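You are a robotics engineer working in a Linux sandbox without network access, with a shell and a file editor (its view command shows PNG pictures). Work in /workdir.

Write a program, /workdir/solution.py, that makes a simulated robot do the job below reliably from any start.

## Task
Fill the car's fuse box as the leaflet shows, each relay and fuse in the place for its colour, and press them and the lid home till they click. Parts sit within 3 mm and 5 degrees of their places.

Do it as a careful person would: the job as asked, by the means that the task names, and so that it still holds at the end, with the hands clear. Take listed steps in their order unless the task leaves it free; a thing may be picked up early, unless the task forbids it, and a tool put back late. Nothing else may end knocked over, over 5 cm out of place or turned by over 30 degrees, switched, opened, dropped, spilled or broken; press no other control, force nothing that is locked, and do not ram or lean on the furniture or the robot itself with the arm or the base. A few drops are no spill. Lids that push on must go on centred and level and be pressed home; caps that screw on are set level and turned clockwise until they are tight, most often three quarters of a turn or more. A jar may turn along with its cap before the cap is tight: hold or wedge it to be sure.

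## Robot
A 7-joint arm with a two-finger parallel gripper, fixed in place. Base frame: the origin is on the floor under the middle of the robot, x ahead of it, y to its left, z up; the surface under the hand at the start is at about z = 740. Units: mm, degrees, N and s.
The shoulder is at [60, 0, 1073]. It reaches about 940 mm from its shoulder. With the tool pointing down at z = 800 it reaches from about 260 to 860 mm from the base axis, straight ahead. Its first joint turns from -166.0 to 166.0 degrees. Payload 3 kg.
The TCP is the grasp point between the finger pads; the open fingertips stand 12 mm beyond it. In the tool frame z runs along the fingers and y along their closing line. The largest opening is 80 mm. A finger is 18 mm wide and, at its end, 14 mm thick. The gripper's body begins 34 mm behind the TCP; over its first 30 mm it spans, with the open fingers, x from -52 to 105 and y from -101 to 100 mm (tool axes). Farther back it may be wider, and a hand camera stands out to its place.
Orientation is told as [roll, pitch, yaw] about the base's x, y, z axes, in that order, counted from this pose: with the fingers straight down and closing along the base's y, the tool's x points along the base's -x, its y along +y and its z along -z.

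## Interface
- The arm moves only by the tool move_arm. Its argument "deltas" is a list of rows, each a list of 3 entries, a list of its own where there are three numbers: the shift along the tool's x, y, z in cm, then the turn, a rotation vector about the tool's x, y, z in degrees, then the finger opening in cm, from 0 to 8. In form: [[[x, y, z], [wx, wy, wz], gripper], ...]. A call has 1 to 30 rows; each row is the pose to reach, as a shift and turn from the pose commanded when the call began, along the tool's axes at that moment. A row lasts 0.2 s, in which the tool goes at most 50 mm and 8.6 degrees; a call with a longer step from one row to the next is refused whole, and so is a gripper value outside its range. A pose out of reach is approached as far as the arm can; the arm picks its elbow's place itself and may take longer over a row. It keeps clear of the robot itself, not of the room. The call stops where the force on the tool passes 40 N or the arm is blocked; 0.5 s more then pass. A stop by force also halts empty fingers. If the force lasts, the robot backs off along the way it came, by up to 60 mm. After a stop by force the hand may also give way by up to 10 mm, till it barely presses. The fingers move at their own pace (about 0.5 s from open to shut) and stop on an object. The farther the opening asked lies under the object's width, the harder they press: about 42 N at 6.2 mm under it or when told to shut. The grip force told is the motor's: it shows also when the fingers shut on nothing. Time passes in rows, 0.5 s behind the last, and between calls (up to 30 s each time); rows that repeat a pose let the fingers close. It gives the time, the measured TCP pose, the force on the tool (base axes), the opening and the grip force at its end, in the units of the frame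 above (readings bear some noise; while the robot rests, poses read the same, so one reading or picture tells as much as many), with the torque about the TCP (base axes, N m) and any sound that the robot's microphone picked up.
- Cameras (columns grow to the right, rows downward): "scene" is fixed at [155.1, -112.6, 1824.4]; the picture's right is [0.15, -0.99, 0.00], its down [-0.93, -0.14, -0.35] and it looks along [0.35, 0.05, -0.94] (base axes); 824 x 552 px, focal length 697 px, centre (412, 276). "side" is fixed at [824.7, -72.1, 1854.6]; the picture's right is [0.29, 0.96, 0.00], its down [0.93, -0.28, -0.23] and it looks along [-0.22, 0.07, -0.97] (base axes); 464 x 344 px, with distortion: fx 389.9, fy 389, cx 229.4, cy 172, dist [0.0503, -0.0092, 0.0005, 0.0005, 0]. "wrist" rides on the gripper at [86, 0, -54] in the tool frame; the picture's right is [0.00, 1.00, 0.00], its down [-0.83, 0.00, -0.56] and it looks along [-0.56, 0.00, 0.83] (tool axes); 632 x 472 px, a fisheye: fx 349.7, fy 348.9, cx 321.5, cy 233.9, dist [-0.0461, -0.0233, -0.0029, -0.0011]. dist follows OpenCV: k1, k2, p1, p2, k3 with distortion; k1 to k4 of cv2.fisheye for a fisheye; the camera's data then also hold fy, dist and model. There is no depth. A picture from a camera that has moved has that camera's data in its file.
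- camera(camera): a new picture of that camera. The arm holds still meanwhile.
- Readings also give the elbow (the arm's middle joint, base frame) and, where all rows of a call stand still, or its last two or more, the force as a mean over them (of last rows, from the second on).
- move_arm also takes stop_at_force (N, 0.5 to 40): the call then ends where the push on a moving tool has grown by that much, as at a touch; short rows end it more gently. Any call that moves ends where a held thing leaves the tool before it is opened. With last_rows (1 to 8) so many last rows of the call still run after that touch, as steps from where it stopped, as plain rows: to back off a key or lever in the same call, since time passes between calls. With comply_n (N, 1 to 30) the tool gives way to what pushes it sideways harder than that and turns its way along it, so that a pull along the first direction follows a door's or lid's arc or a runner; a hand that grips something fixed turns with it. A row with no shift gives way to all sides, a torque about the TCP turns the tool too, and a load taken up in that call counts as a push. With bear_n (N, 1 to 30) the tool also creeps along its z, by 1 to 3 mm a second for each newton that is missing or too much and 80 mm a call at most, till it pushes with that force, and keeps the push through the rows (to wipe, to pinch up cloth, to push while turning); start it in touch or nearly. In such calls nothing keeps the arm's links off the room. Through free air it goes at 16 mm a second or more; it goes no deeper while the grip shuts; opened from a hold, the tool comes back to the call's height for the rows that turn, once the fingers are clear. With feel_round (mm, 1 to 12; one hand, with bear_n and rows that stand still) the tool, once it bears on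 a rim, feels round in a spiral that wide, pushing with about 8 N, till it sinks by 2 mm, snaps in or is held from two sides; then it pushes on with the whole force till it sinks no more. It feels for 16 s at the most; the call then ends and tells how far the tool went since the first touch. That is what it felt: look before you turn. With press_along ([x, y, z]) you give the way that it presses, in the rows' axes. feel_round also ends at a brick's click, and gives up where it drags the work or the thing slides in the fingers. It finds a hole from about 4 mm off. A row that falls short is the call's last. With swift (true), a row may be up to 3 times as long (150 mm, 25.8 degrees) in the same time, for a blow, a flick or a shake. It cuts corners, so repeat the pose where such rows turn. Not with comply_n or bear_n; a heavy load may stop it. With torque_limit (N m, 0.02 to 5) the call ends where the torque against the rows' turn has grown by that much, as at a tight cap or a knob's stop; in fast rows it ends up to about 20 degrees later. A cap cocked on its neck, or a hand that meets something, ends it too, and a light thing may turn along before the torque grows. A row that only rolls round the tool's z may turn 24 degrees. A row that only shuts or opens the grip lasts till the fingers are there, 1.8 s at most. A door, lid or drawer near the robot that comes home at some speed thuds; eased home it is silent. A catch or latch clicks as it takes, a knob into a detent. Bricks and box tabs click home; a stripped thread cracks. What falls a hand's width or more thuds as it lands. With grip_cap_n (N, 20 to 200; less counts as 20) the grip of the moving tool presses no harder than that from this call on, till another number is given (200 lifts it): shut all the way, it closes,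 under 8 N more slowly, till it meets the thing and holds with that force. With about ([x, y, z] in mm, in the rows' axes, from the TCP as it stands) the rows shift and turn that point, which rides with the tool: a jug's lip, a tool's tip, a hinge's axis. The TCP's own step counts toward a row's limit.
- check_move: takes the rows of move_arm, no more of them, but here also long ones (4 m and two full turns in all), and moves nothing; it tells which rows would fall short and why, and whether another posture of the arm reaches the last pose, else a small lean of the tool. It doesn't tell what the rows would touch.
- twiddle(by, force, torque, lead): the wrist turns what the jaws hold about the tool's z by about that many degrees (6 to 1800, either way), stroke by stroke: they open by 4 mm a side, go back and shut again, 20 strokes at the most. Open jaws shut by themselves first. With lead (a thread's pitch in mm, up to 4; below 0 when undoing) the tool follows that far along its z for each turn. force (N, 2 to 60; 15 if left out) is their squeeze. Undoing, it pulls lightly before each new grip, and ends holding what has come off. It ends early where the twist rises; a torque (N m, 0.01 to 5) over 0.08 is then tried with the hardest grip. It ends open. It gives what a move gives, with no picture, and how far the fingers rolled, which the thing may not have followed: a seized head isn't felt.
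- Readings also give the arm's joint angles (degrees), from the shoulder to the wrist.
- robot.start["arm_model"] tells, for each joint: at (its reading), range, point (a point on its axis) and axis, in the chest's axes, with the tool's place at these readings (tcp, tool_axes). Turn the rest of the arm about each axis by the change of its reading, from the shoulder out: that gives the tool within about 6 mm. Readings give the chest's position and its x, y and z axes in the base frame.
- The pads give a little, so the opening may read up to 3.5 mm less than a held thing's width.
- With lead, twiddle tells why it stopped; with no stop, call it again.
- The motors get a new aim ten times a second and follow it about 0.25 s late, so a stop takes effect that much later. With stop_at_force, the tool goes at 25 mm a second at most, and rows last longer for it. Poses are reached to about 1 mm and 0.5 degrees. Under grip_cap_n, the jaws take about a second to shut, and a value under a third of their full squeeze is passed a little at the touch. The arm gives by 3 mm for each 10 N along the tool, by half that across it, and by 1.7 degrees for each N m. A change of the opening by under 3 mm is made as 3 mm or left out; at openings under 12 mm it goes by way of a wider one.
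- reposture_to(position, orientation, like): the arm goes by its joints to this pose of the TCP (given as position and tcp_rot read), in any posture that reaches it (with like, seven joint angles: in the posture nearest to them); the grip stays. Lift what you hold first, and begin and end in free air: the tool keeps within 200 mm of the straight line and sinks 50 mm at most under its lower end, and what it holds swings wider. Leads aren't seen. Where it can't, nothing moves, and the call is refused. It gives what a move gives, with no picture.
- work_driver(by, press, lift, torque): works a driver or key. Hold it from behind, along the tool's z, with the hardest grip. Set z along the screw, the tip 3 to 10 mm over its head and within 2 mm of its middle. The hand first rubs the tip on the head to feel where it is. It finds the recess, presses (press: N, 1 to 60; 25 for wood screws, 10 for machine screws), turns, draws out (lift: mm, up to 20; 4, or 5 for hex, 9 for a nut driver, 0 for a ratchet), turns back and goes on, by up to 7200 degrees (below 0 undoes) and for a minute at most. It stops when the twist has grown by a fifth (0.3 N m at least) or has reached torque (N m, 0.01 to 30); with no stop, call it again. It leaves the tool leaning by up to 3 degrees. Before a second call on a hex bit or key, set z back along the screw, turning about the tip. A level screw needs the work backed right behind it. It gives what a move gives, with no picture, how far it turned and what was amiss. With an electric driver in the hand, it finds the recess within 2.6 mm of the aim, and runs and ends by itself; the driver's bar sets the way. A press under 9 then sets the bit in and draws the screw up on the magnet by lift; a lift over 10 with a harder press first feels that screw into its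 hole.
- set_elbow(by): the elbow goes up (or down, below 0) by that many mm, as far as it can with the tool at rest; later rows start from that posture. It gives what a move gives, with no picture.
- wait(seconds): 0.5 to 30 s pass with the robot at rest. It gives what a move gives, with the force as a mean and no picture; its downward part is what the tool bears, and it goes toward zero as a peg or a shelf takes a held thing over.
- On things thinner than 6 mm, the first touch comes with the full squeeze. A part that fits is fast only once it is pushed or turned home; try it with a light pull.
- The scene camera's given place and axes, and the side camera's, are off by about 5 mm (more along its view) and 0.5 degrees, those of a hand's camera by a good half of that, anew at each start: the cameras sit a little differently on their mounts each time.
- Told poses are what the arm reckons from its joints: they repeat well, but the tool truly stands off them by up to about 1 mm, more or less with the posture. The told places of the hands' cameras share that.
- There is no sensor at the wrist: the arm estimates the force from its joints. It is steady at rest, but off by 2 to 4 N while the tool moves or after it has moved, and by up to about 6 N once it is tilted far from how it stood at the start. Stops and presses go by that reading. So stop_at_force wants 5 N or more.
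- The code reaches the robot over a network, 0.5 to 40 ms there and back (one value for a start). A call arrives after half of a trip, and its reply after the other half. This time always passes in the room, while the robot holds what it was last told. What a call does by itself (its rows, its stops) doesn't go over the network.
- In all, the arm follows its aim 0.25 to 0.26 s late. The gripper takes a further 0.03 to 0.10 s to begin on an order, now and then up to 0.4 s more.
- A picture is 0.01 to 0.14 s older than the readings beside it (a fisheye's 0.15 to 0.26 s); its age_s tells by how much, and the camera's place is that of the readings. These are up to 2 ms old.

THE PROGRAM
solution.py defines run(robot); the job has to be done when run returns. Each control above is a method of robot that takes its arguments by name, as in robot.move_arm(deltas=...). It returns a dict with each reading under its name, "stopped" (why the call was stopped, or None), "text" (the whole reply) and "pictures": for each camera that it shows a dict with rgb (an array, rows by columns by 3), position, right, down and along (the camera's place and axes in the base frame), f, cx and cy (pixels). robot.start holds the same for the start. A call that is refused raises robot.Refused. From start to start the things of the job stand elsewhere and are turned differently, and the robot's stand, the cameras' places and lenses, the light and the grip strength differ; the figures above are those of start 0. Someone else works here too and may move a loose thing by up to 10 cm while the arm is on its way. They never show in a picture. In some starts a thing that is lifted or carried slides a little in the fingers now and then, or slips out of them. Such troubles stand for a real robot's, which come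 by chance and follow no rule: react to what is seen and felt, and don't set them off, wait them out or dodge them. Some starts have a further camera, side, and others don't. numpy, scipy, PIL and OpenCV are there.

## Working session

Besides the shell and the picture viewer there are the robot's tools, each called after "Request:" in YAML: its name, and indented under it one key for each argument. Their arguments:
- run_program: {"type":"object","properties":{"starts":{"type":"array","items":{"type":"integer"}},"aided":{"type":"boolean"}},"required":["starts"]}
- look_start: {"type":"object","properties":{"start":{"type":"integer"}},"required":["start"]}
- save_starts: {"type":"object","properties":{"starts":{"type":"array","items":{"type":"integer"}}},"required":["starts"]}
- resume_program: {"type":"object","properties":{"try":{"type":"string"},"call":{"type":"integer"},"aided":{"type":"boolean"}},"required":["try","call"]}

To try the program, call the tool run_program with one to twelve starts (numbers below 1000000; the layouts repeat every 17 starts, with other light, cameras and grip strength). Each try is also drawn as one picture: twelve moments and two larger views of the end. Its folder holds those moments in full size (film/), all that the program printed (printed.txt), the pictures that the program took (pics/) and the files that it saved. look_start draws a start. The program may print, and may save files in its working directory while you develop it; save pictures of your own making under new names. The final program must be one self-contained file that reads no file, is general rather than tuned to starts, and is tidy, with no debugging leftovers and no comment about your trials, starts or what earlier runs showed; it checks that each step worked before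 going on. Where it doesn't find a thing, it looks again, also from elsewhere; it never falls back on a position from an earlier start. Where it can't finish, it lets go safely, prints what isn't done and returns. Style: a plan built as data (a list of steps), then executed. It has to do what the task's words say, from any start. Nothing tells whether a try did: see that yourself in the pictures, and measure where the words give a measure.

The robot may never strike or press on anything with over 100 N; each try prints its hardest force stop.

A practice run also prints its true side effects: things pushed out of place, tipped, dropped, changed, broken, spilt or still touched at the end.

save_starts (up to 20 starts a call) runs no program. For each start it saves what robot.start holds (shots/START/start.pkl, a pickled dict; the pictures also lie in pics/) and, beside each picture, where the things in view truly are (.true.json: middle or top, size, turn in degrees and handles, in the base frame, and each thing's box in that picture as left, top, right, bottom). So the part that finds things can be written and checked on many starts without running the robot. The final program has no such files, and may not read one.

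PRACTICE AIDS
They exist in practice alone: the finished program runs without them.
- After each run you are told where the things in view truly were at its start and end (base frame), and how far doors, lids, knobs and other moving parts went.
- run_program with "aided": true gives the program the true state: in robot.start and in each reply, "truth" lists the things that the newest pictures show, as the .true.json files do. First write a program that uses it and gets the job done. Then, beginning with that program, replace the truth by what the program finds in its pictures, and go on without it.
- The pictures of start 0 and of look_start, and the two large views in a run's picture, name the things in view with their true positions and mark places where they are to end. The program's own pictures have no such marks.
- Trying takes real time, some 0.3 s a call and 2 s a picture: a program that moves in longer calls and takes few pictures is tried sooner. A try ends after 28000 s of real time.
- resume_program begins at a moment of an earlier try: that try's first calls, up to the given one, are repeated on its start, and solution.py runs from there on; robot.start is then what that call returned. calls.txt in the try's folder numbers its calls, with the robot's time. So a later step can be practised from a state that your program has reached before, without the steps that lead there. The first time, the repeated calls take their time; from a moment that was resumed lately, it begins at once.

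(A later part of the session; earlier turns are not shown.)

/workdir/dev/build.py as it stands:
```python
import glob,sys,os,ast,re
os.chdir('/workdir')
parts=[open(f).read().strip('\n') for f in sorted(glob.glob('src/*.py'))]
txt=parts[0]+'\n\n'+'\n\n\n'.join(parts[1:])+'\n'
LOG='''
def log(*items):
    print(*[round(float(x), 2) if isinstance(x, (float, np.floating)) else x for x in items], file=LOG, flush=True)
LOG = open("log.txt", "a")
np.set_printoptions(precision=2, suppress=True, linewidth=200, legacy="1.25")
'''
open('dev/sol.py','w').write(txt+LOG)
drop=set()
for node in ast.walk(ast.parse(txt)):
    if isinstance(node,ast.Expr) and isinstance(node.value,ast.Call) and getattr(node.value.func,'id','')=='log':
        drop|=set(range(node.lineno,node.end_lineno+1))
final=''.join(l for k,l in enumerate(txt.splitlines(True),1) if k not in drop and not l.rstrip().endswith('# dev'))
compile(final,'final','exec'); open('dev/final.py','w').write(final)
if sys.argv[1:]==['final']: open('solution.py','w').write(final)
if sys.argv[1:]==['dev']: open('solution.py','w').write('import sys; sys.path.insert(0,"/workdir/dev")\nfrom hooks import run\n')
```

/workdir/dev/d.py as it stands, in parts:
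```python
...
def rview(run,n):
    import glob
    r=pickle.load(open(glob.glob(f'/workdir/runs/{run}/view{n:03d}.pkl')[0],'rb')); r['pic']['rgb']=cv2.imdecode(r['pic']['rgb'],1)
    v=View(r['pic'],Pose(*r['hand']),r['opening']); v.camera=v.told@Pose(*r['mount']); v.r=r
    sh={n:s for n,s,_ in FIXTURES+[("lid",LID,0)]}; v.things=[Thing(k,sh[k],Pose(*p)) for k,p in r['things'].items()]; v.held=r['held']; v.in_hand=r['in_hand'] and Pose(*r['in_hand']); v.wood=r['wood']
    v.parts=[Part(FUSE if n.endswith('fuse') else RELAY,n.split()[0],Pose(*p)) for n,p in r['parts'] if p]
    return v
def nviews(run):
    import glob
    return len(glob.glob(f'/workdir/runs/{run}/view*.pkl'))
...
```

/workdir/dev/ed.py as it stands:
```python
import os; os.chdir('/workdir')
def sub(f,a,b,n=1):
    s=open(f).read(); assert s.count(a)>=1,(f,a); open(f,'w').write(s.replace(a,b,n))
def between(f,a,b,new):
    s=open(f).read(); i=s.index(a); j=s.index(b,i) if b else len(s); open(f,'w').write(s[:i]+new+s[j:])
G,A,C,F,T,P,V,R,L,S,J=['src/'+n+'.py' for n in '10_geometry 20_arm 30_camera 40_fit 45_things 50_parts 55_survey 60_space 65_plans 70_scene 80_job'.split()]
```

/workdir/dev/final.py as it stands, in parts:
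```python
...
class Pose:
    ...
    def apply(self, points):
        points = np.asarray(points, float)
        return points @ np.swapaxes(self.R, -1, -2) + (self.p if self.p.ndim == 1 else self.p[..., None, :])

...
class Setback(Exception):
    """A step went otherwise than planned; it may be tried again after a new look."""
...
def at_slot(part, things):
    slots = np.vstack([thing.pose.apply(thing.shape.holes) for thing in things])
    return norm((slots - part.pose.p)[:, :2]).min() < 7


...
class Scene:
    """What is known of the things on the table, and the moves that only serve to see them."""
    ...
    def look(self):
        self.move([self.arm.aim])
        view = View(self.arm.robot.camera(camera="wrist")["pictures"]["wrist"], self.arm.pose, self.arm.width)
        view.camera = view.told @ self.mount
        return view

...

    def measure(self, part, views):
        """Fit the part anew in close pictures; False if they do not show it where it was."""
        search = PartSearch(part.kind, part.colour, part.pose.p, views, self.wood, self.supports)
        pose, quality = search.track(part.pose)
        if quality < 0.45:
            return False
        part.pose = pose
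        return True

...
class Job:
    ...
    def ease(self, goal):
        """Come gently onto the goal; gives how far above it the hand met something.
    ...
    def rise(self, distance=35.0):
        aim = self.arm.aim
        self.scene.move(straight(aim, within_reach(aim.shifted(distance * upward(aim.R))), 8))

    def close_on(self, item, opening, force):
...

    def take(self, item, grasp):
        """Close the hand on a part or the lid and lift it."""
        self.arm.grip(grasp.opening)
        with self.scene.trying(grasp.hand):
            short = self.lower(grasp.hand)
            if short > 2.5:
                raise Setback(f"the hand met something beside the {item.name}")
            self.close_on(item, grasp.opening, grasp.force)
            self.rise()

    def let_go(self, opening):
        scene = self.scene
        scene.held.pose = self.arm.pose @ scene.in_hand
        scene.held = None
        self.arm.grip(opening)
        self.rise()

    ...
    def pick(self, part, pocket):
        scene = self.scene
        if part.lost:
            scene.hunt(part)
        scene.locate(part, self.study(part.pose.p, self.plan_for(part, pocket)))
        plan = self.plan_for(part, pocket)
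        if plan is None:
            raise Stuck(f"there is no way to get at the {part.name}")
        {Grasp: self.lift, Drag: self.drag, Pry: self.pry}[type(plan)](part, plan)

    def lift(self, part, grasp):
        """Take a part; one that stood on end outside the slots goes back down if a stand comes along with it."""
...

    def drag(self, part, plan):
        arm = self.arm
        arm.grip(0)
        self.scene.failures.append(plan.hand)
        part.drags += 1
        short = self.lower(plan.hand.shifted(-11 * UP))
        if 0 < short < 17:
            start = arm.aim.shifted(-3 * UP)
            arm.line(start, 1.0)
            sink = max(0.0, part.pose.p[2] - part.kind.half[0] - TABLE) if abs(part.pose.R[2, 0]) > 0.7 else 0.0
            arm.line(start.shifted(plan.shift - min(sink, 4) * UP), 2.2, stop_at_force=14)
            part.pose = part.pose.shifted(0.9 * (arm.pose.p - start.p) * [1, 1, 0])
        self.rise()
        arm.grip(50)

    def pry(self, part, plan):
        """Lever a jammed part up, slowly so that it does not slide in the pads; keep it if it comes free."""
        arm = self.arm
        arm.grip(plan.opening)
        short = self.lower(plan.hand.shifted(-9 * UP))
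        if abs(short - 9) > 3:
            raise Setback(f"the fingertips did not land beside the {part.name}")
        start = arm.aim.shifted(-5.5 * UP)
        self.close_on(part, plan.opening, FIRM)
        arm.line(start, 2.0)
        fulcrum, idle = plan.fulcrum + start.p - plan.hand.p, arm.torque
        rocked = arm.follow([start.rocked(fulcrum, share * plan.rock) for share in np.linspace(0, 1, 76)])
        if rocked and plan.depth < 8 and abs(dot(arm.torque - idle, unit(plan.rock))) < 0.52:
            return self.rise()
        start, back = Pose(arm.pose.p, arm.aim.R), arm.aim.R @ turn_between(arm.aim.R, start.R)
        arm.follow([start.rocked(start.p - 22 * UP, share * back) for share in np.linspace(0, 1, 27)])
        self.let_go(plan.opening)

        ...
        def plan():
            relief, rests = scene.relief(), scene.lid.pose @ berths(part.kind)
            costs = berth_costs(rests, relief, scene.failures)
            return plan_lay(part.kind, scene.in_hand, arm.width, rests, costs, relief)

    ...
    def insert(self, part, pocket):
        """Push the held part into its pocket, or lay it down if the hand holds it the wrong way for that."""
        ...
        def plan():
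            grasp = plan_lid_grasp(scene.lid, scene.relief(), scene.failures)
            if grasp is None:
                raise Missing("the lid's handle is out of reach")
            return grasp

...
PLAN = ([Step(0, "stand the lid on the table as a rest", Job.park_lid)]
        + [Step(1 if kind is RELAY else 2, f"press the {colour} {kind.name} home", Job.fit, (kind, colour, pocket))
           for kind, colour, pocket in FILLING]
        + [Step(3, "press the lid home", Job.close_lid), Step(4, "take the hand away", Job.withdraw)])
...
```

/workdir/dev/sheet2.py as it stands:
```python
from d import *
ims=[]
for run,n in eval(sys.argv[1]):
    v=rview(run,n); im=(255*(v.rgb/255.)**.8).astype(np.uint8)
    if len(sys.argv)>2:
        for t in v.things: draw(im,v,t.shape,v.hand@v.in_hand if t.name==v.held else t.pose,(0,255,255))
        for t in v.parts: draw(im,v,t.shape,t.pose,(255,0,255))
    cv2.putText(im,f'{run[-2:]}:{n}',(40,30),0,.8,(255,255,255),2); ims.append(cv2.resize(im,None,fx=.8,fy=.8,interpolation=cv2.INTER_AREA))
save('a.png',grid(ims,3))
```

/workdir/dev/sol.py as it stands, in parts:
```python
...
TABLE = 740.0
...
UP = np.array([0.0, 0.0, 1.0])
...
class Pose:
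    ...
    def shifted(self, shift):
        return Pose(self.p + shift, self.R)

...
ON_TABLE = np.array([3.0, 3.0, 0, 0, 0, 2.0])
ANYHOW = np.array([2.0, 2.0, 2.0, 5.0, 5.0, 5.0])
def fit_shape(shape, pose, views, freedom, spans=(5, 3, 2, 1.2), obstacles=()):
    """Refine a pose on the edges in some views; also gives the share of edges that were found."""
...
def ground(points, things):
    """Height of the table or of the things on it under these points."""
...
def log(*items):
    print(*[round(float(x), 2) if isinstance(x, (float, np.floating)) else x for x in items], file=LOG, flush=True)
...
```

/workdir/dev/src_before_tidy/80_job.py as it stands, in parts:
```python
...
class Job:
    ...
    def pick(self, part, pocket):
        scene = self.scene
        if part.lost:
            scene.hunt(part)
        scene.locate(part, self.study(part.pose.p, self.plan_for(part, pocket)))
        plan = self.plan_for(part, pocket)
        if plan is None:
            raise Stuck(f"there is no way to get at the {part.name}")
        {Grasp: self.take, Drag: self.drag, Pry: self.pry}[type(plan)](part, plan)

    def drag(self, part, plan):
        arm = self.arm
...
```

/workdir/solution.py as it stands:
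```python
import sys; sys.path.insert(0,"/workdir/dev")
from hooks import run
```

Request:
run_program:
  starts: [1007,21]

```text
start 1007: the program ran to its end; ended at 728 s after 483 calls; force stops 0; side effects: fb fuse rack tipped; fb lid on the floor; picture: runs/036_start1007/film.png
truly, at the start (base frame, mm): fuse box middle [459.0, 528.0, 765.0], turned -117.0 degrees; blue fuse middle [315.0, 739.0, 767.0], turned -45.0 degrees; orange fuse middle [238.0, 661.0, 747.0], turned -146.0 degrees; yellow fuse middle [406.0, 716.0, 747.0], turned -141.0 degrees; green fuse middle [376.0, 766.0, 744.0], turned -176.0 degrees; yellow fuse middle [231.0, 774.0, 749.0], turned 143.0 degrees; red fuse middle [197.0, 683.0, 744.0], turned 19.0 degrees; green fuse middle [338.0, 611.0, 768.0], turned -135.0 degrees; orange fuse middle [381.0, 634.0, 749.0], turned -45.0 degrees; white relay middle [752.0, 238.0, 758.0], turned -40.0 degrees; black relay middle [555.0, 378.0, 750.0], turned 29.0 degrees; blue relay middle [647.0, 457.0, 756.0], turned 135.0 degrees; black relay middle [728.0, 151.0, 750.0], turned 142.0 degrees; green relay middle [651.0, 276.0, 768.0], turned -45.0 degrees; clear lid middle [812.0, 354.0, 779.0], turned 160.0 degrees; fuse stand middle [308.0, 704.0, 751.0], turned -45.0 degrees
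truly, at the end (base frame, mm): fuse box middle [459.0, 528.0, 765.0], turned -117.0 degrees; blue fuse middle [112.0, 688.0, 744.0], turned -144.0 degrees; orange fuse middle [242.0, 669.0, 744.0], turned -94.0 degrees; yellow fuse middle [412.0, 720.0, 744.0], turned -135.0 degrees; green fuse middle [376.0, 766.0, 744.0], turned -176.0 degrees; yellow fuse middle [232.0, 776.0, 744.0], turned -173.0 degrees; red fuse middle [197.0, 683.0, 744.0], turned -125.0 degrees; green fuse middle [304.0, 785.0, 763.0], turned 118.0 degrees; orange fuse middle [385.0, 630.0, 744.0], turned 163.0 degrees; white relay middle [831.0, 151.0, 758.0], turned -73.0 degrees; black relay middle [555.0, 373.0, 750.0], turned 34.0 degrees; blue relay middle [648.0, 449.0, 750.0], turned -6.0 degrees; black relay middle [789.0, 69.0, 750.0], turned -102.0 degrees; green relay middle [724.0, 130.0, 768.0], turned -14.0 degrees; clear lid middle [318.0, 144.0, 33.0], turned -23.0 degrees; relay stand middle [742.0, 202.0, 750.0], turned -14.0 degrees
Cannot press the green fuse home: the lid is nowhere to be seen.
Not done: press the green fuse home; press the green fuse home; take the hand away.

start 21: the program ran to its end; ended at 4371 s after 2682 calls; force stops 0; side effects: none; picture: runs/036_start21/film.png
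truly, at the start (base frame, mm): fuse box middle [459.0, 528.0, 765.0], turned -117.0 degrees; blue fuse middle [315.0, 739.0, 767.0], turned -45.0 degrees; orange fuse middle [238.0, 661.0, 747.0], turned -146.0 degrees; yellow fuse middle [406.0, 716.0, 747.0], turned -141.0 degrees; green fuse middle [376.0, 766.0, 744.0], turned -176.0 degrees; yellow fuse middle [231.0, 774.0, 749.0], turned 143.0 degrees; red fuse middle [197.0, 683.0, 744.0], turned 19.0 degrees; green fuse middle [338.0, 611.0, 768.0], turned -135.0 degrees; orange fuse middle [381.0, 634.0, 749.0], turned -45.0 degrees; white relay middle [752.0, 238.0, 758.0], turned -40.0 degrees; black relay middle [555.0, 378.0, 750.0], turned 29.0 degrees; blue relay middle [647.0, 457.0, 756.0], turned 135.0 degrees; black relay middle [728.0, 151.0, 750.0], turned 142.0 degrees; green relay middle [651.0, 276.0, 768.0], turned -45.0 degrees; clear lid middle [812.0, 354.0, 779.0], turned 160.0 degrees; relay stand middle [704.0, 329.0, 750.0], turned -45.0 degrees
truly, at the end (base frame, mm): fuse box middle [462.0, 535.0, 765.0], turned -119.0 degrees; blue fuse middle [24.0, 559.0, 744.0], turned -5.0 degrees; orange fuse middle [226.0, 663.0, 744.0], turned 27.0 degrees; yellow fuse middle [412.0, 719.0, 744.0], turned 47.0 degrees; green fuse middle [447.0, 555.0, 789.0], turned -119.0 degrees; yellow fuse middle [231.0, 775.0, 744.0], turned -153.0 degrees; red fuse middle [196.0, 685.0, 744.0], turned -161.0 degrees; green fuse middle [373.0, 452.0, 823.0], turned -114.0 degrees; orange fuse middle [386.0, 629.0, 744.0], turned 158.0 degrees; white relay middle [752.0, 238.0, 758.0], turned -103.0 degrees; black relay middle [555.0, 378.0, 750.0], turned 29.0 degrees; blue relay middle [647.0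, 457.0, 756.0], turned 135.0 degrees; black relay middle [728.0, 151.0, 750.0], turned 142.0 degrees; green relay middle [650.0, 276.0, 768.0], turned -45.0 degrees; clear lid middle [406.0, 239.0, 772.0], turned -44.0 degrees
Cannot press the green fuse home: no green fuse is to be seen.
Not done: press the green fuse home; take the hand away.
```

```bash
cd /workdir; echo "" > dev/mode.py; for r in runs/036*; do grep "^measure green\|^take gr\|fuse stand\|^!!!\|^pry\|rock\|press " $r/log.txt | sed 's/  */ /g' | cut -c1-115 | head -24; echo; done
```

```text
found fuse stand [307.48 700.86 740. ] 135.02 0.68
===== press the green fuse home
check fuse stand 428 0.6 [-0.32 -0.57 0. ] 0.07
measure green fuse 2 0.64 [338.79 611.62 774.98] [ 0.22 -0.64 0.13] [ 0. -0. 1.]
take green fuse 200.0 0.29 [-135. 0. 0.] short 0.0 off [ 0.01 -0.12 0.47] width 29.0
check fuse stand 101 0.34 [0.63 2.05 0. ] -0.01
!!!!! the lid is not where it was [459. 188. 844.3] [ 0.2 -0.8 -2.8] 52.06
found fuse stand [357.96 602. 740. ] 62.57 0.23
found fuse stand [363.6 612.32 740. ] 62.66 0.21
found fuse stand [363.51 612.01 740. ] 62.6 0.22
!!!!! the lid is nowhere to be seen [448.9 248. 966. ] [-0.2 -0.1 -1.6] -1.97
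found fuse stand [357.74 600.85 740. ] 62.57 0.25
found fuse stand [353.97 594.7 740. ] 62.63 0.22
found fuse stand [346.68 580.44 740. ] 62.65 0.22
!!!!! the lid is nowhere to be seen [449. 248. 966.] [-0.5 -1.9 -2.7] -11.48
found fuse stand [438.49 703.52 740. ] 39.65 0.27
found fuse stand [350.35 654.06 740. ] 153.5 0.19
found fuse stand [353.51 654.95 740. ] 151.37 0.19
!!!!! the lid is nowhere to be seen [448.8 248.3 965.9] [-0.9 -0.5 -1.5] -4.8
found fuse stand [378.84 612.76 740. ] 58.7 0.23
found fuse stand [274.73 726.97 740. ] 151.12 0.2
found fuse stand [361.54 607.9 740. ] 62.56 0.22
!!!!! the lid is nowhere to be seen [448.4 248.5 966.1] [-0.6 -2. -2. ] -5.7
found fuse stand [343.7 572.86 740. ] 62.54 0.23

found fuse stand [308.27 697.16 740. ] 135.0 0.59
===== press the green fuse home
check fuse stand 409 0.66 [-0.63 -0.22 0. ] 0.02
measure green fuse 2 0.69 [338.17 610.81 774.87] [-0.5 0.01 0.1 ] [-0. -0. 1.]
take green fuse 200.0 0.29 [-135. 0. 0.] short 0.0 off [-0.07 -0.21 0.28] width 29.0
check fuse stand 96 0.31 [0.45 1.08 0. ] 0.1
!!!!! the arm stopped on its way (stopped in row 4: the held thing left the tool; the commanded pose is now the mea
!!!!! the green fuse is not near its last place [367.3 507.5 978.3] [-1.1 -0.7 0.2] -24.97
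found fuse stand [290.08 573.17 740. ] 64.87 0.37
check fuse stand 162 0.15 [-0.04 -0.75 0. ] -0.16
!!!!! the fuse stand is not where it was [367.2 762.3 827.6] [-1.2 -0.3 -2.1] -36.46
found fuse stand [281.05 549.62 740. ] 154.67 0.48
check fuse stand 303 0.41 [-0.08 0.27 0. ] 0.03
measure green fuse 2 0.7 [335.55 466.83 792.42] [-0.12 0.02 0.46] [-0.01 -0.03 1. ]
take green fuse 200.0 0.29 [62. -0. 2.] short 0.0 off [0.15 0.37 0.34] width 29.0
check fuse stand 215 0.17 [ 0.16 -0.03 0. ] 0.71
!!!!! the fuse stand is not where it was [335.9 465.9 835.9] [-0.5 0.3 -0.5] -41.8
found fuse stand [279.4 551.46 740. ] 155.55 0.5
check fuse stand 307 0.42 [-1.21 -0.84 0. ] -0.88
measure green fuse 2 0.69 [334.99 466.81 792.26] [-0.39 0.18 0.08] [-0. 0.04 1. ]
take green fuse 200.0 0.29 [62. 0. 3.] short 0.0 off [0.46 0.47 0.1 ] width 29.0
check fuse stand 222 0.17 [ 1.26 -0.75 0. ] 0.87
!!!!! the fuse stand is not where it was [336.5 466.4 836. ] [-0.1 -0.8 -1.1] -37.27
found fuse stand [280.25 549.5 740. ] 154.56 0.49
```

```bash
cd /workdir; export OMP_NUM_THREADS=1 OPENBLAS_NUM_THREADS=1; cat dev/mode.py; for r in 036_start1007 036_start21; do awk '/^view/{v=$2} /^take green/{t=1} t&&/^check fuse stand/{print FILENAME, v, $0; t=0}' runs/$r/log.txt | head -4 | cut -c1-110; done; a=$(awk '/^view/{v=$2} /^take green/{print v+1; exit}' runs/036_start1007/log.txt); b=$(awk '/^view/{v=$2} /^take green/{print v+1; exit}' runs/036_start21/log.txt); cd dev; python3 sheet2.py "[('036_start1007',$a-1),('036_start1007',$a),('036_start21',$b)]" o
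```

```text
runs/036_start1007/log.txt 17 check fuse stand 101 0.34 [0.63 2.05 0.  ] -0.01
runs/036_start21/log.txt 17 check fuse stand 96 0.31 [0.45 1.08 0.  ] 0.1
runs/036_start21/log.txt 70 check fuse stand 215 0.17 [ 0.16 -0.03  0.  ] 0.71
runs/036_start21/log.txt 84 check fuse stand 222 0.17 [ 1.26 -0.75  0.  ] 0.87
runs/036_start21/log.txt 98 check fuse stand 221 0.19 [-0.38  0.08  0.  ] 1.17
```

View /workdir/v/a.png

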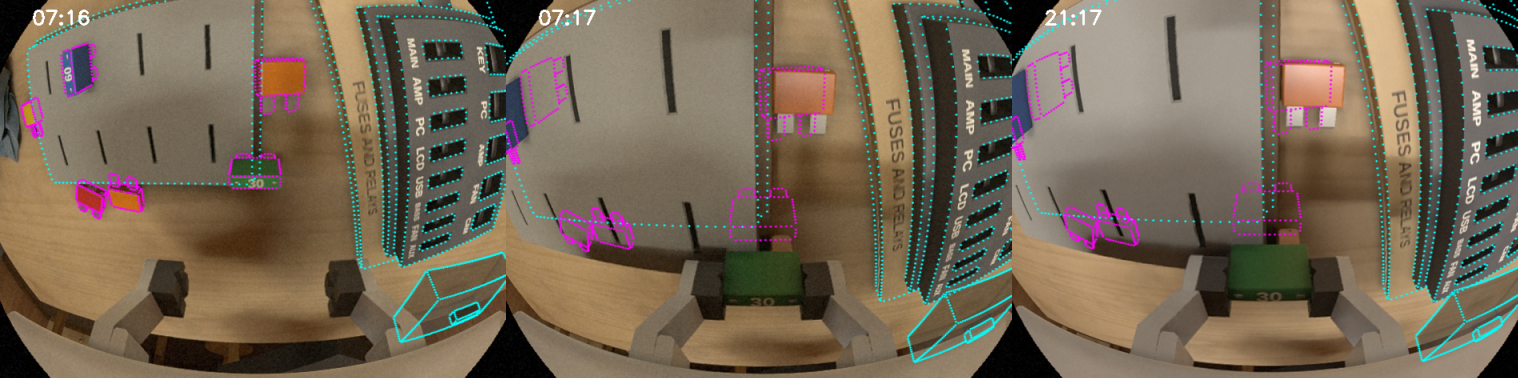

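```bash
cd /workdir/dev; export OMP_NUM_THREADS=1 OPENBLAS_NUM_THREADS=1; python3 - <<'E'
from d import *
import glob,re
def both(v,t,pose=None):
    pose=pose or t.pose
    a=fit_shape(t.shape,pose,[v],ON_TABLE,(4,2,1.2))[1]
    b=fit_shape(t.shape,pose.shifted(35*UP),[v],ANYHOW,(8,5,3,2,1.2))[1]
    return round(a,2),round(b,2)
for run,n in (('036_start1007',17),('036_start21',17),('036_start21',70),('036_start21',84),('036_start21',98)):
    v=rview(run,n); t=[t for t in v.things if t.name=='fuse stand'][0]; print('pos',run,n,both(v,t))
neg=[]
for f in sorted(glob.glob('/workdir/runs/03[45]*/log.txt')):
    run=f.split('/')[3]
    if run.endswith('1007'): continue
    L=open(f).read().split('\n'); n=0
    for l in L:
        if l.startswith('view'): n=int(l.split()[1])
        m=re.match(r'check (fuse stand|relay stand) \d+ (\S+)',l)
        if m and float(m[2])>0.3 and n+1<nviews(run):
            v=rview(run,n); t=[t for t in v.things if t.name==m[1]][0]
            if v.hand.p[2]<850 and ground(v.hand.p[None],[t])[0]>TABLE: neg.append(both(v,t)+(run[-4:],n))
d=np.array([b-a for a,b,*_ in neg]); print(len(neg),np.percentile(d,[0,50,90,100])); print(sorted(neg,key=lambda x:x[0]-x[1])[:5])
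E
```

```text
pos 036_start1007 17 (0.34, 0.62)
pos 036_start21 17 (0.31, 0.62)
pos 036_start21 70 (0.16, 0.67)
pos 036_start21 84 (0.17, 0.52)
pos 036_start21 98 (0.19, 0.52)
11 [-0.54 -0.35 -0.15 -0.02]
[(0.51, 0.49, '1003', 27), (0.5, 0.35, '1011', 16), (0.56, 0.28, '1001', 46), (0.56, 0.25, '1013', 38), (0.68, 0.35, '1001', 32)]
```

```bash
cd /workdir; export OMP_NUM_THREADS=1 OPENBLAS_NUM_THREADS=1; python3 - <<'E'
import sys; sys.path.insert(0,'/workdir/dev')
from ed import *
between(J,'''        {Grasp: self.lift, Drag''','''    def drag(self''','''        {Grasp: self.take, Drag: self.drag, Pry: self.pry}[type(plan)](part, plan)

''')
sub(J,'''            self.close_on(item, grasp.opening, grasp.force)
            self.rise()
''','''            self.close_on(item, grasp.opening, grasp.force)
            self.lift(item, grasp.opening)
''')
sub(J,'''    def take(self, item, grasp):''','''    def lift(self, item, opening):
        """Rise with the held thing; a part that stood outside the slots goes back down if its stand comes along."""
        arm, scene = self.arm, self.scene
        start = arm.pose
        self.rise()
        astray = item is not scene.lid and abs(item.pose.R[2, 2]) > 0.5 and not at_slot(item, scene.standing)
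        if astray and scene.stand_has_risen(item, arm.pose.p - start.p):
            self.ease(start)
            self.let_go(opening)
            raise Setback(f"the {item.name} is stuck in its stand")

    def take(self, item, grasp):''')
sub(J,'''< 0.52:
            return self.rise()''','''< 0.52:
            return self.lift(part, plan.opening)''')
sub(S,'''    def measure(self, part, views):''','''    def stand_has_risen(self, part, rise):
        """Whether a stand that was under the part fits a new picture better so risen than in its place."""
        outline = part.pose.apply(part.kind.corners)
        for thing in self.standing:
            if thing is not self.lid and ground(outline, [thing]).max() > TABLE:
                views = [self.look()]
                _, in_place = fit_shape(thing.shape, thing.pose, views, ON_TABLE, (4, 2, 1.2))
                _, risen = fit_shape(thing.shape, thing.pose.shifted(rise), views, ANYHOW, (8, 5, 3, 2, 1.2))
                log("risen?", thing.name, in_place, risen)
                if risen > in_place + 0.12:
                    return True
        return False

    def measure(self, part, views):''')
E
python3 dev/build.py dev; awk 'length>120' dev/final.py; cat > dev/mode.py <<'E'
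sol.PLAN[:]=[sol.PLAN[0]]+[s for s in sol.PLAN if 'green fuse' in s.title]+[sol.PLAN[-1]]
_pry=sol.plan_pry; ST={'on':False}
sol.plan_pry=lambda *a: _pry(*a) if ST['on'] else None
_risen=Scene.stand_has_risen
def risen(self,*a):
    r=_risen(self,*a)
    if not r and not ST['on']: raise SystemExit
    ST['on']=True; return r
Scene.stand_has_risen=risen
E
```

```text
(no output)
```

Request:
run_program:
  starts: [1007,21]

```text
start 1007: the program ran to its end; ended at 574 s after 396 calls; force stops 0; side effects: none; picture: runs/037_start1007/film.png
truly, at the start (base frame, mm): fuse box middle [459.0, 528.0, 765.0], turned -117.0 degrees; blue fuse middle [315.0, 739.0, 767.0], turned -45.0 degrees; orange fuse middle [238.0, 661.0, 747.0], turned -146.0 degrees; yellow fuse middle [406.0, 716.0, 747.0], turned -141.0 degrees; green fuse middle [376.0, 766.0, 744.0], turned -176.0 degrees; yellow fuse middle [231.0, 774.0, 749.0], turned 143.0 degrees; red fuse middle [197.0, 683.0, 744.0], turned 19.0 degrees; green fuse middle [338.0, 611.0, 768.0], turned -135.0 degrees; orange fuse middle [381.0, 634.0, 749.0], turned -45.0 degrees; white relay middle [752.0, 238.0, 758.0], turned -40.0 degrees; black relay middle [555.0, 378.0, 750.0], turned 29.0 degrees; blue relay middle [647.0, 457.0, 756.0], turned 135.0 degrees; black relay middle [728.0, 151.0, 750.0], turned 142.0 degrees; green relay middle [651.0, 276.0, 768.0], turned -45.0 degrees; clear lid middle [812.0, 354.0, 779.0], turned 160.0 degrees; fuse stand middle [308.0, 704.0, 751.0], turned -45.0 degrees
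truly, at the end (base frame, mm): fuse box middle [459.0, 528.0, 765.0], turned -117.0 degrees; blue fuse middle [315.0, 745.0, 767.0], turned -45.0 degrees; orange fuse middle [233.0, 659.0, 744.0], turned 40.0 degrees; yellow fuse middle [413.0, 721.0, 744.0], turned 46.0 degrees; green fuse middle [442.0, 549.0, 789.0], turned -117.0 degrees; yellow fuse middle [227.0, 778.0, 744.0], turned -128.0 degrees; red fuse middle [197.0, 683.0, 744.0], turned 19.0 degrees; green fuse middle [414.0, 492.0, 789.0], turned -117.0 degrees; orange fuse middle [387.0, 628.0, 744.0], turned -135.0 degrees; white relay middle [752.0, 238.0, 758.0], turned -101.0 degrees; black relay middle [555.0, 378.0, 750.0], turned 29.0 degrees; blue relay middle [647.0, 457.0, 756.0], turned 135.0 degrees; black relay middle [728.0, 151.0, 750.0], turned 142.0 degrees; green relay middle [651.0, 276.0, 768.0], turned -45.0 degrees; clear lid middle [404.0, 240.0, 772.0], turned -45.0 degrees; fuse stand middle [307.0, 710.0, 751.0], turned -46.0 degrees
Done.

start 21: the program ran to its end; ended at 542 s after 363 calls; force stops 0; side effects: none; picture: runs/037_start21/film.png
truly, at the start (base frame, mm): fuse box middle [459.0, 528.0, 765.0], turned -117.0 degrees; blue fuse middle [315.0, 739.0, 767.0], turned -45.0 degrees; orange fuse middle [238.0, 661.0, 747.0], turned -146.0 degrees; yellow fuse middle [406.0, 716.0, 747.0], turned -141.0 degrees; green fuse middle [376.0, 766.0, 744.0], turned -176.0 degrees; yellow fuse middle [231.0, 774.0, 749.0], turned 143.0 degrees; red fuse middle [197.0, 683.0, 744.0], turned 19.0 degrees; green fuse middle [338.0, 611.0, 768.0], turned -135.0 degrees; orange fuse middle [381.0, 634.0, 749.0], turned -45.0 degrees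; white relay middle [752.0, 238.0, 758.0], turned -40.0 degrees; black relay middle [555.0, 378.0, 750.0], turned 29.0 degrees; blue relay middle [647.0, 457.0, 756.0], turned 135.0 degrees; black relay middle [728.0, 151.0, 750.0], turned 142.0 degrees; green relay middle [651.0, 276.0, 768.0], turned -45.0 degrees; clear lid middle [812.0, 354.0, 779.0], turned 160.0 degrees; relay stand middle [704.0, 329.0, 750.0], turned -45.0 degrees
truly, at the end (base frame, mm): fuse box middle [459.0, 528.0, 765.0], turned -117.0 degrees; blue fuse middle [313.0, 742.0, 767.0], turned -44.0 degrees; orange fuse middle [231.0, 657.0, 744.0], turned 41.0 degrees; yellow fuse middle [413.0, 721.0, 744.0], turned -3.0 degrees; green fuse middle [414.0, 492.0, 789.0], turned -117.0 degrees; yellow fuse middle [229.0, 777.0, 744.0], turned -130.0 degrees; red fuse middle [197.0, 683.0, 744.0], turned 19.0 degrees; green fuse middle [442.0, 549.0, 789.0], turned 63.0 degrees; orange fuse middle [387.0, 627.0, 744.0], turned 48.0 degrees; white relay middle [752.0, 238.0, 758.0], turned -69.0 degrees; black relay middle [555.0, 378.0, 750.0], turned 29.0 degrees; blue relay middle [647.0, 457.0, 756.0], turned 135.0 degrees; black relay middle [728.0, 151.0, 750.0], turned 142.0 degrees; green relay middle [651.0, 276.0, 768.0], turned -45.0 degrees; clear lid middle [407.0, 238.0, 772.0], turned -45.0 degrees; fuse stand middle [307.0, 706.0, 751.0], turned -45.0 degrees
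Done.
```

```bash
cd /workdir; echo "" > dev/mode.py; for r in runs/037*; do grep "^measure green\|^take gr\|^risen\|^check fuse stand\|^!!!\|^pry\|rock\|  press " $r/log.txt | sed 's/  */ /g' | cut -c1-105 | head -20; echo; done
```

```text
check fuse stand 423 0.59 [-0.18 -0.25 0. ] 0.04
measure green fuse 2 0.62 [338.77 611.86 774.93] [ 0.26 -0.34 0.12] [ 0. -0. 1.]
take green fuse 200.0 0.29 [-135. 0. 0.] short 0.0 off [-0.57 0.24 -0.48] width 29.0
risen? fuse stand 0.32 0.61
!!!!! the green fuse is stuck in its stand [338.1 612.3 818. ] [ 1.2 -0.9 -0.2] -63.05
check fuse stand 395 0.64 [0.22 1.31 0. ] -0.21
measure green fuse 2 0.68 [338.09 613.06 775.15] [-0.12 0.21 -0.27] [ 0. -0. 1.]
pry green fuse [338.09 613.06 775.15] 4.0 short 9.0 [ 0.8 -1.6 2.3]
 rock [-5.59 8.14 10.1 ] [ 0.4 -0.6 6.7] [ 0.2 0.04 -0.09] [ 1.24 0.86 -0.37] -1.32 28.6
check fuse stand 471 0.22 [0.18 1.51 0. ] -0.06
!!!!! the fuse stand is not where it was [339.9 613.9 850. ] [-0.9 1.2 0.6] 20.95
check fuse stand 182 0.52 [-0.2 -0.55 0. ] 0.09
measure green fuse 2 0.69 [383.05 767.29 745.27] [0.08 0.08 0.51] [-1. -0. 0.]
check fuse stand 252 0.62 [-0.14 0.64 0. ] -0.03
measure green fuse 2 0.75 [393.9 782.9 745.81] [1.04 0.59 0.54] [-1. -0. -0.]
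check fuse stand 220 0.64 [-0.36 0.11 0. ] -0.04
measure green fuse 2 0.72 [413.86 785.44 745.57] [ 3.04 -0.52 -0.24] [-1. -0. 0.]
take green fuse 200.0 5.46 [-136. 30. 0.] short 0.0 off [ 0.71 -0.86 0.21] width 42.64
measure green fuse 2 0.76 [433.43 169.22 793.11] [-0.86 0.8 -0.3 ] [-1. 0. -0.]
take green fuse 200.0 1.25 [-65. 84. -0.] short 0.0 off [-0.11 -0.31 -0.11] width 29.0

check fuse stand 419 0.67 [-0.4 -0.07 0. ] 0.07
measure green fuse 2 0.69 [338.37 611.06 774.84] [-0.25 0.2 0. ] [-0. -0. 1.]
take green fuse 200.0 0.29 [-135. 0. 0.] short 0.0 off [ 0.13 -0.06 -0.29] width 29.0
risen? fuse stand 0.31 0.65
!!!!! the green fuse is stuck in its stand [339.4 610.5 818.6] [-1.7 -0.1 0.4] -61.58
check fuse stand 394 0.71 [ 1.28 -0.65 0. ] 0.11
measure green fuse 2 0.68 [339.6 610.18 774.79] [ 0.3 -0.17 -0.64] [-0. -0. 1.]
pry green fuse [339.6 610.18 774.79] 4.0 short 9.0 [-1.1 -0.9 1.2]
 rock [-5.6 7.82 10.3 ] [-1.1 -1. 5.8] [-0.1 0.13 0.16] [ 1.04 0.56 -0.02] -1.11 28.8
check fuse stand 470 0.67 [0.13 2.92 0. ] -0.15
measure green fuse 2 0.65 [341.09 610.93 781.89] [ 0.39 0.04 -1.5 ] [-0. -0. 1.]
pry green fuse [341.09 610.93 781.89] 4.0 short 8.7 [-1.8 -1. 1.7]
 rock [-5.49 7.97 10.8 ] [-2.3 0. 6.7] [ 0.1 -0.12 0.12] [ 0.32 -0.23 -0.07] -0.08 28.6
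risen? fuse stand 0.63 0.37
measure green fuse 2 0.63 [339.37 275.93 792.83] [-14.35 -13.93 -18.88] [-1. 0. -0.]
take green fuse 200.0 0.09 [45. 0. 0.] short 0.0 off [ 0.53 -0.93 0.22] width 29.0
measure green fuse 2 0.78 [436.43 167.08 792.66] [-0.36 -0.19 -0.87] [-1. 0. -0.]
take green fuse 200.0 1.01 [-46. 78. 0.] short 0.0 off [-0.02 0.05 -0.26] width 29.0
 press [-0.95 -0.46 -0.19] [1.4 0.8 9.9] 28.3 ['snap'] None
check fuse stand 233 0.64 [-0.69 1.49 0. ] -0.2
```

```bash
cd /workdir; ls; ls src dev; wc -l src/*.py; cat dev/build.py; cat solution.py | head -30
```

```text
data
dev
log.txt
pics
runs
shots
solution.py
src
start0
v
dev:
__pycache__
build.py
chaos.py
chaoslid.py
clut.py
collect.py
d.py
dragtest.py
ed.py
exp1.py
final.py
held.py
hooks.py
jamtest.py
lg.sh
lib.py
log.txt
mkworld.py
mode.py
mont.py
presses.py
sheet.py
sheet2.py
sol.py
src_before_tidy
sum.sh
t1.py
t10.py
t11.py
t12.py
t13.py
t14.py
t15.py
t16.py
t17.py
t18.py
t19.py
t2.py
t20.py
t21.py
t22.py
t23.py
t24.py
t25.py
t26.py
t27.py
t28.py
t3.py
t30.py
t31.py
t32.py
t33.py
t34.py
t35.py
t36.py
t4.py
t40.py
t41.py
t42.py
t43.py
t44.py
t45.py
t46.py
t5.py
t6.py
t7.py
t8.py
t9.py
wmap.py

src:
00_head.py
10_geometry.py
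20_arm.py
30_camera.py
40_fit.py
45_things.py
50_parts.py
55_survey.py
60_space.py
65_plans.py
70_scene.py
80_job.py
    10 src/00_head.py
   134 src/10_geometry.py
   172 src/20_arm.py
    78 src/30_camera.py
   157 src/40_fit.py
   123 src/45_things.py
   201 src/50_parts.py
   229 src/55_survey.py
   100 src/60_space.py
   359 src/65_plans.py
   329 src/70_scene.py
   493 src/80_job.py
  2385 total
import glob,sys,os,ast,re
os.chdir('/workdir')
parts=[open(f).read().strip('\n') for f in sorted(glob.glob('src/*.py'))]
txt=parts[0]+'\n\n'+'\n\n\n'.join(parts[1:])+'\n'
LOG='''
def log(*items):
    print(*[round(float(x), 2) if isinstance(x, (float, np.floating)) else x for x in items], file=LOG, flush=True)
LOG = open("log.txt", "a")
np.set_printoptions(precision=2, suppress=True, linewidth=200, legacy="1.25")
'''
open('dev/sol.py','w').write(txt+LOG)
drop=set()
for node in ast.walk(ast.parse(txt)):
    if isinstance(node,ast.Expr) and isinstance(node.value,ast.Call) and getattr(node.value.func,'id','')=='log':
        drop|=set(range(node.lineno,node.end_lineno+1))
final=''.join(l for k,l in enumerate(txt.splitlines(True),1) if k not in drop and not l.rstrip().endswith('# dev'))
compile(final,'final','exec'); open('dev/final.py','w').write(final)
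if sys.argv[1:]==['final']: open('solution.py','w').write(final)
if sys.argv[1:]==['dev']: open('solution.py','w').write('import sys; sys.path.insert(0,"/workdir/dev")\nfrom hooks import run\n')
import sys; sys.path.insert(0,"/workdir/dev")
from hooks import run
```

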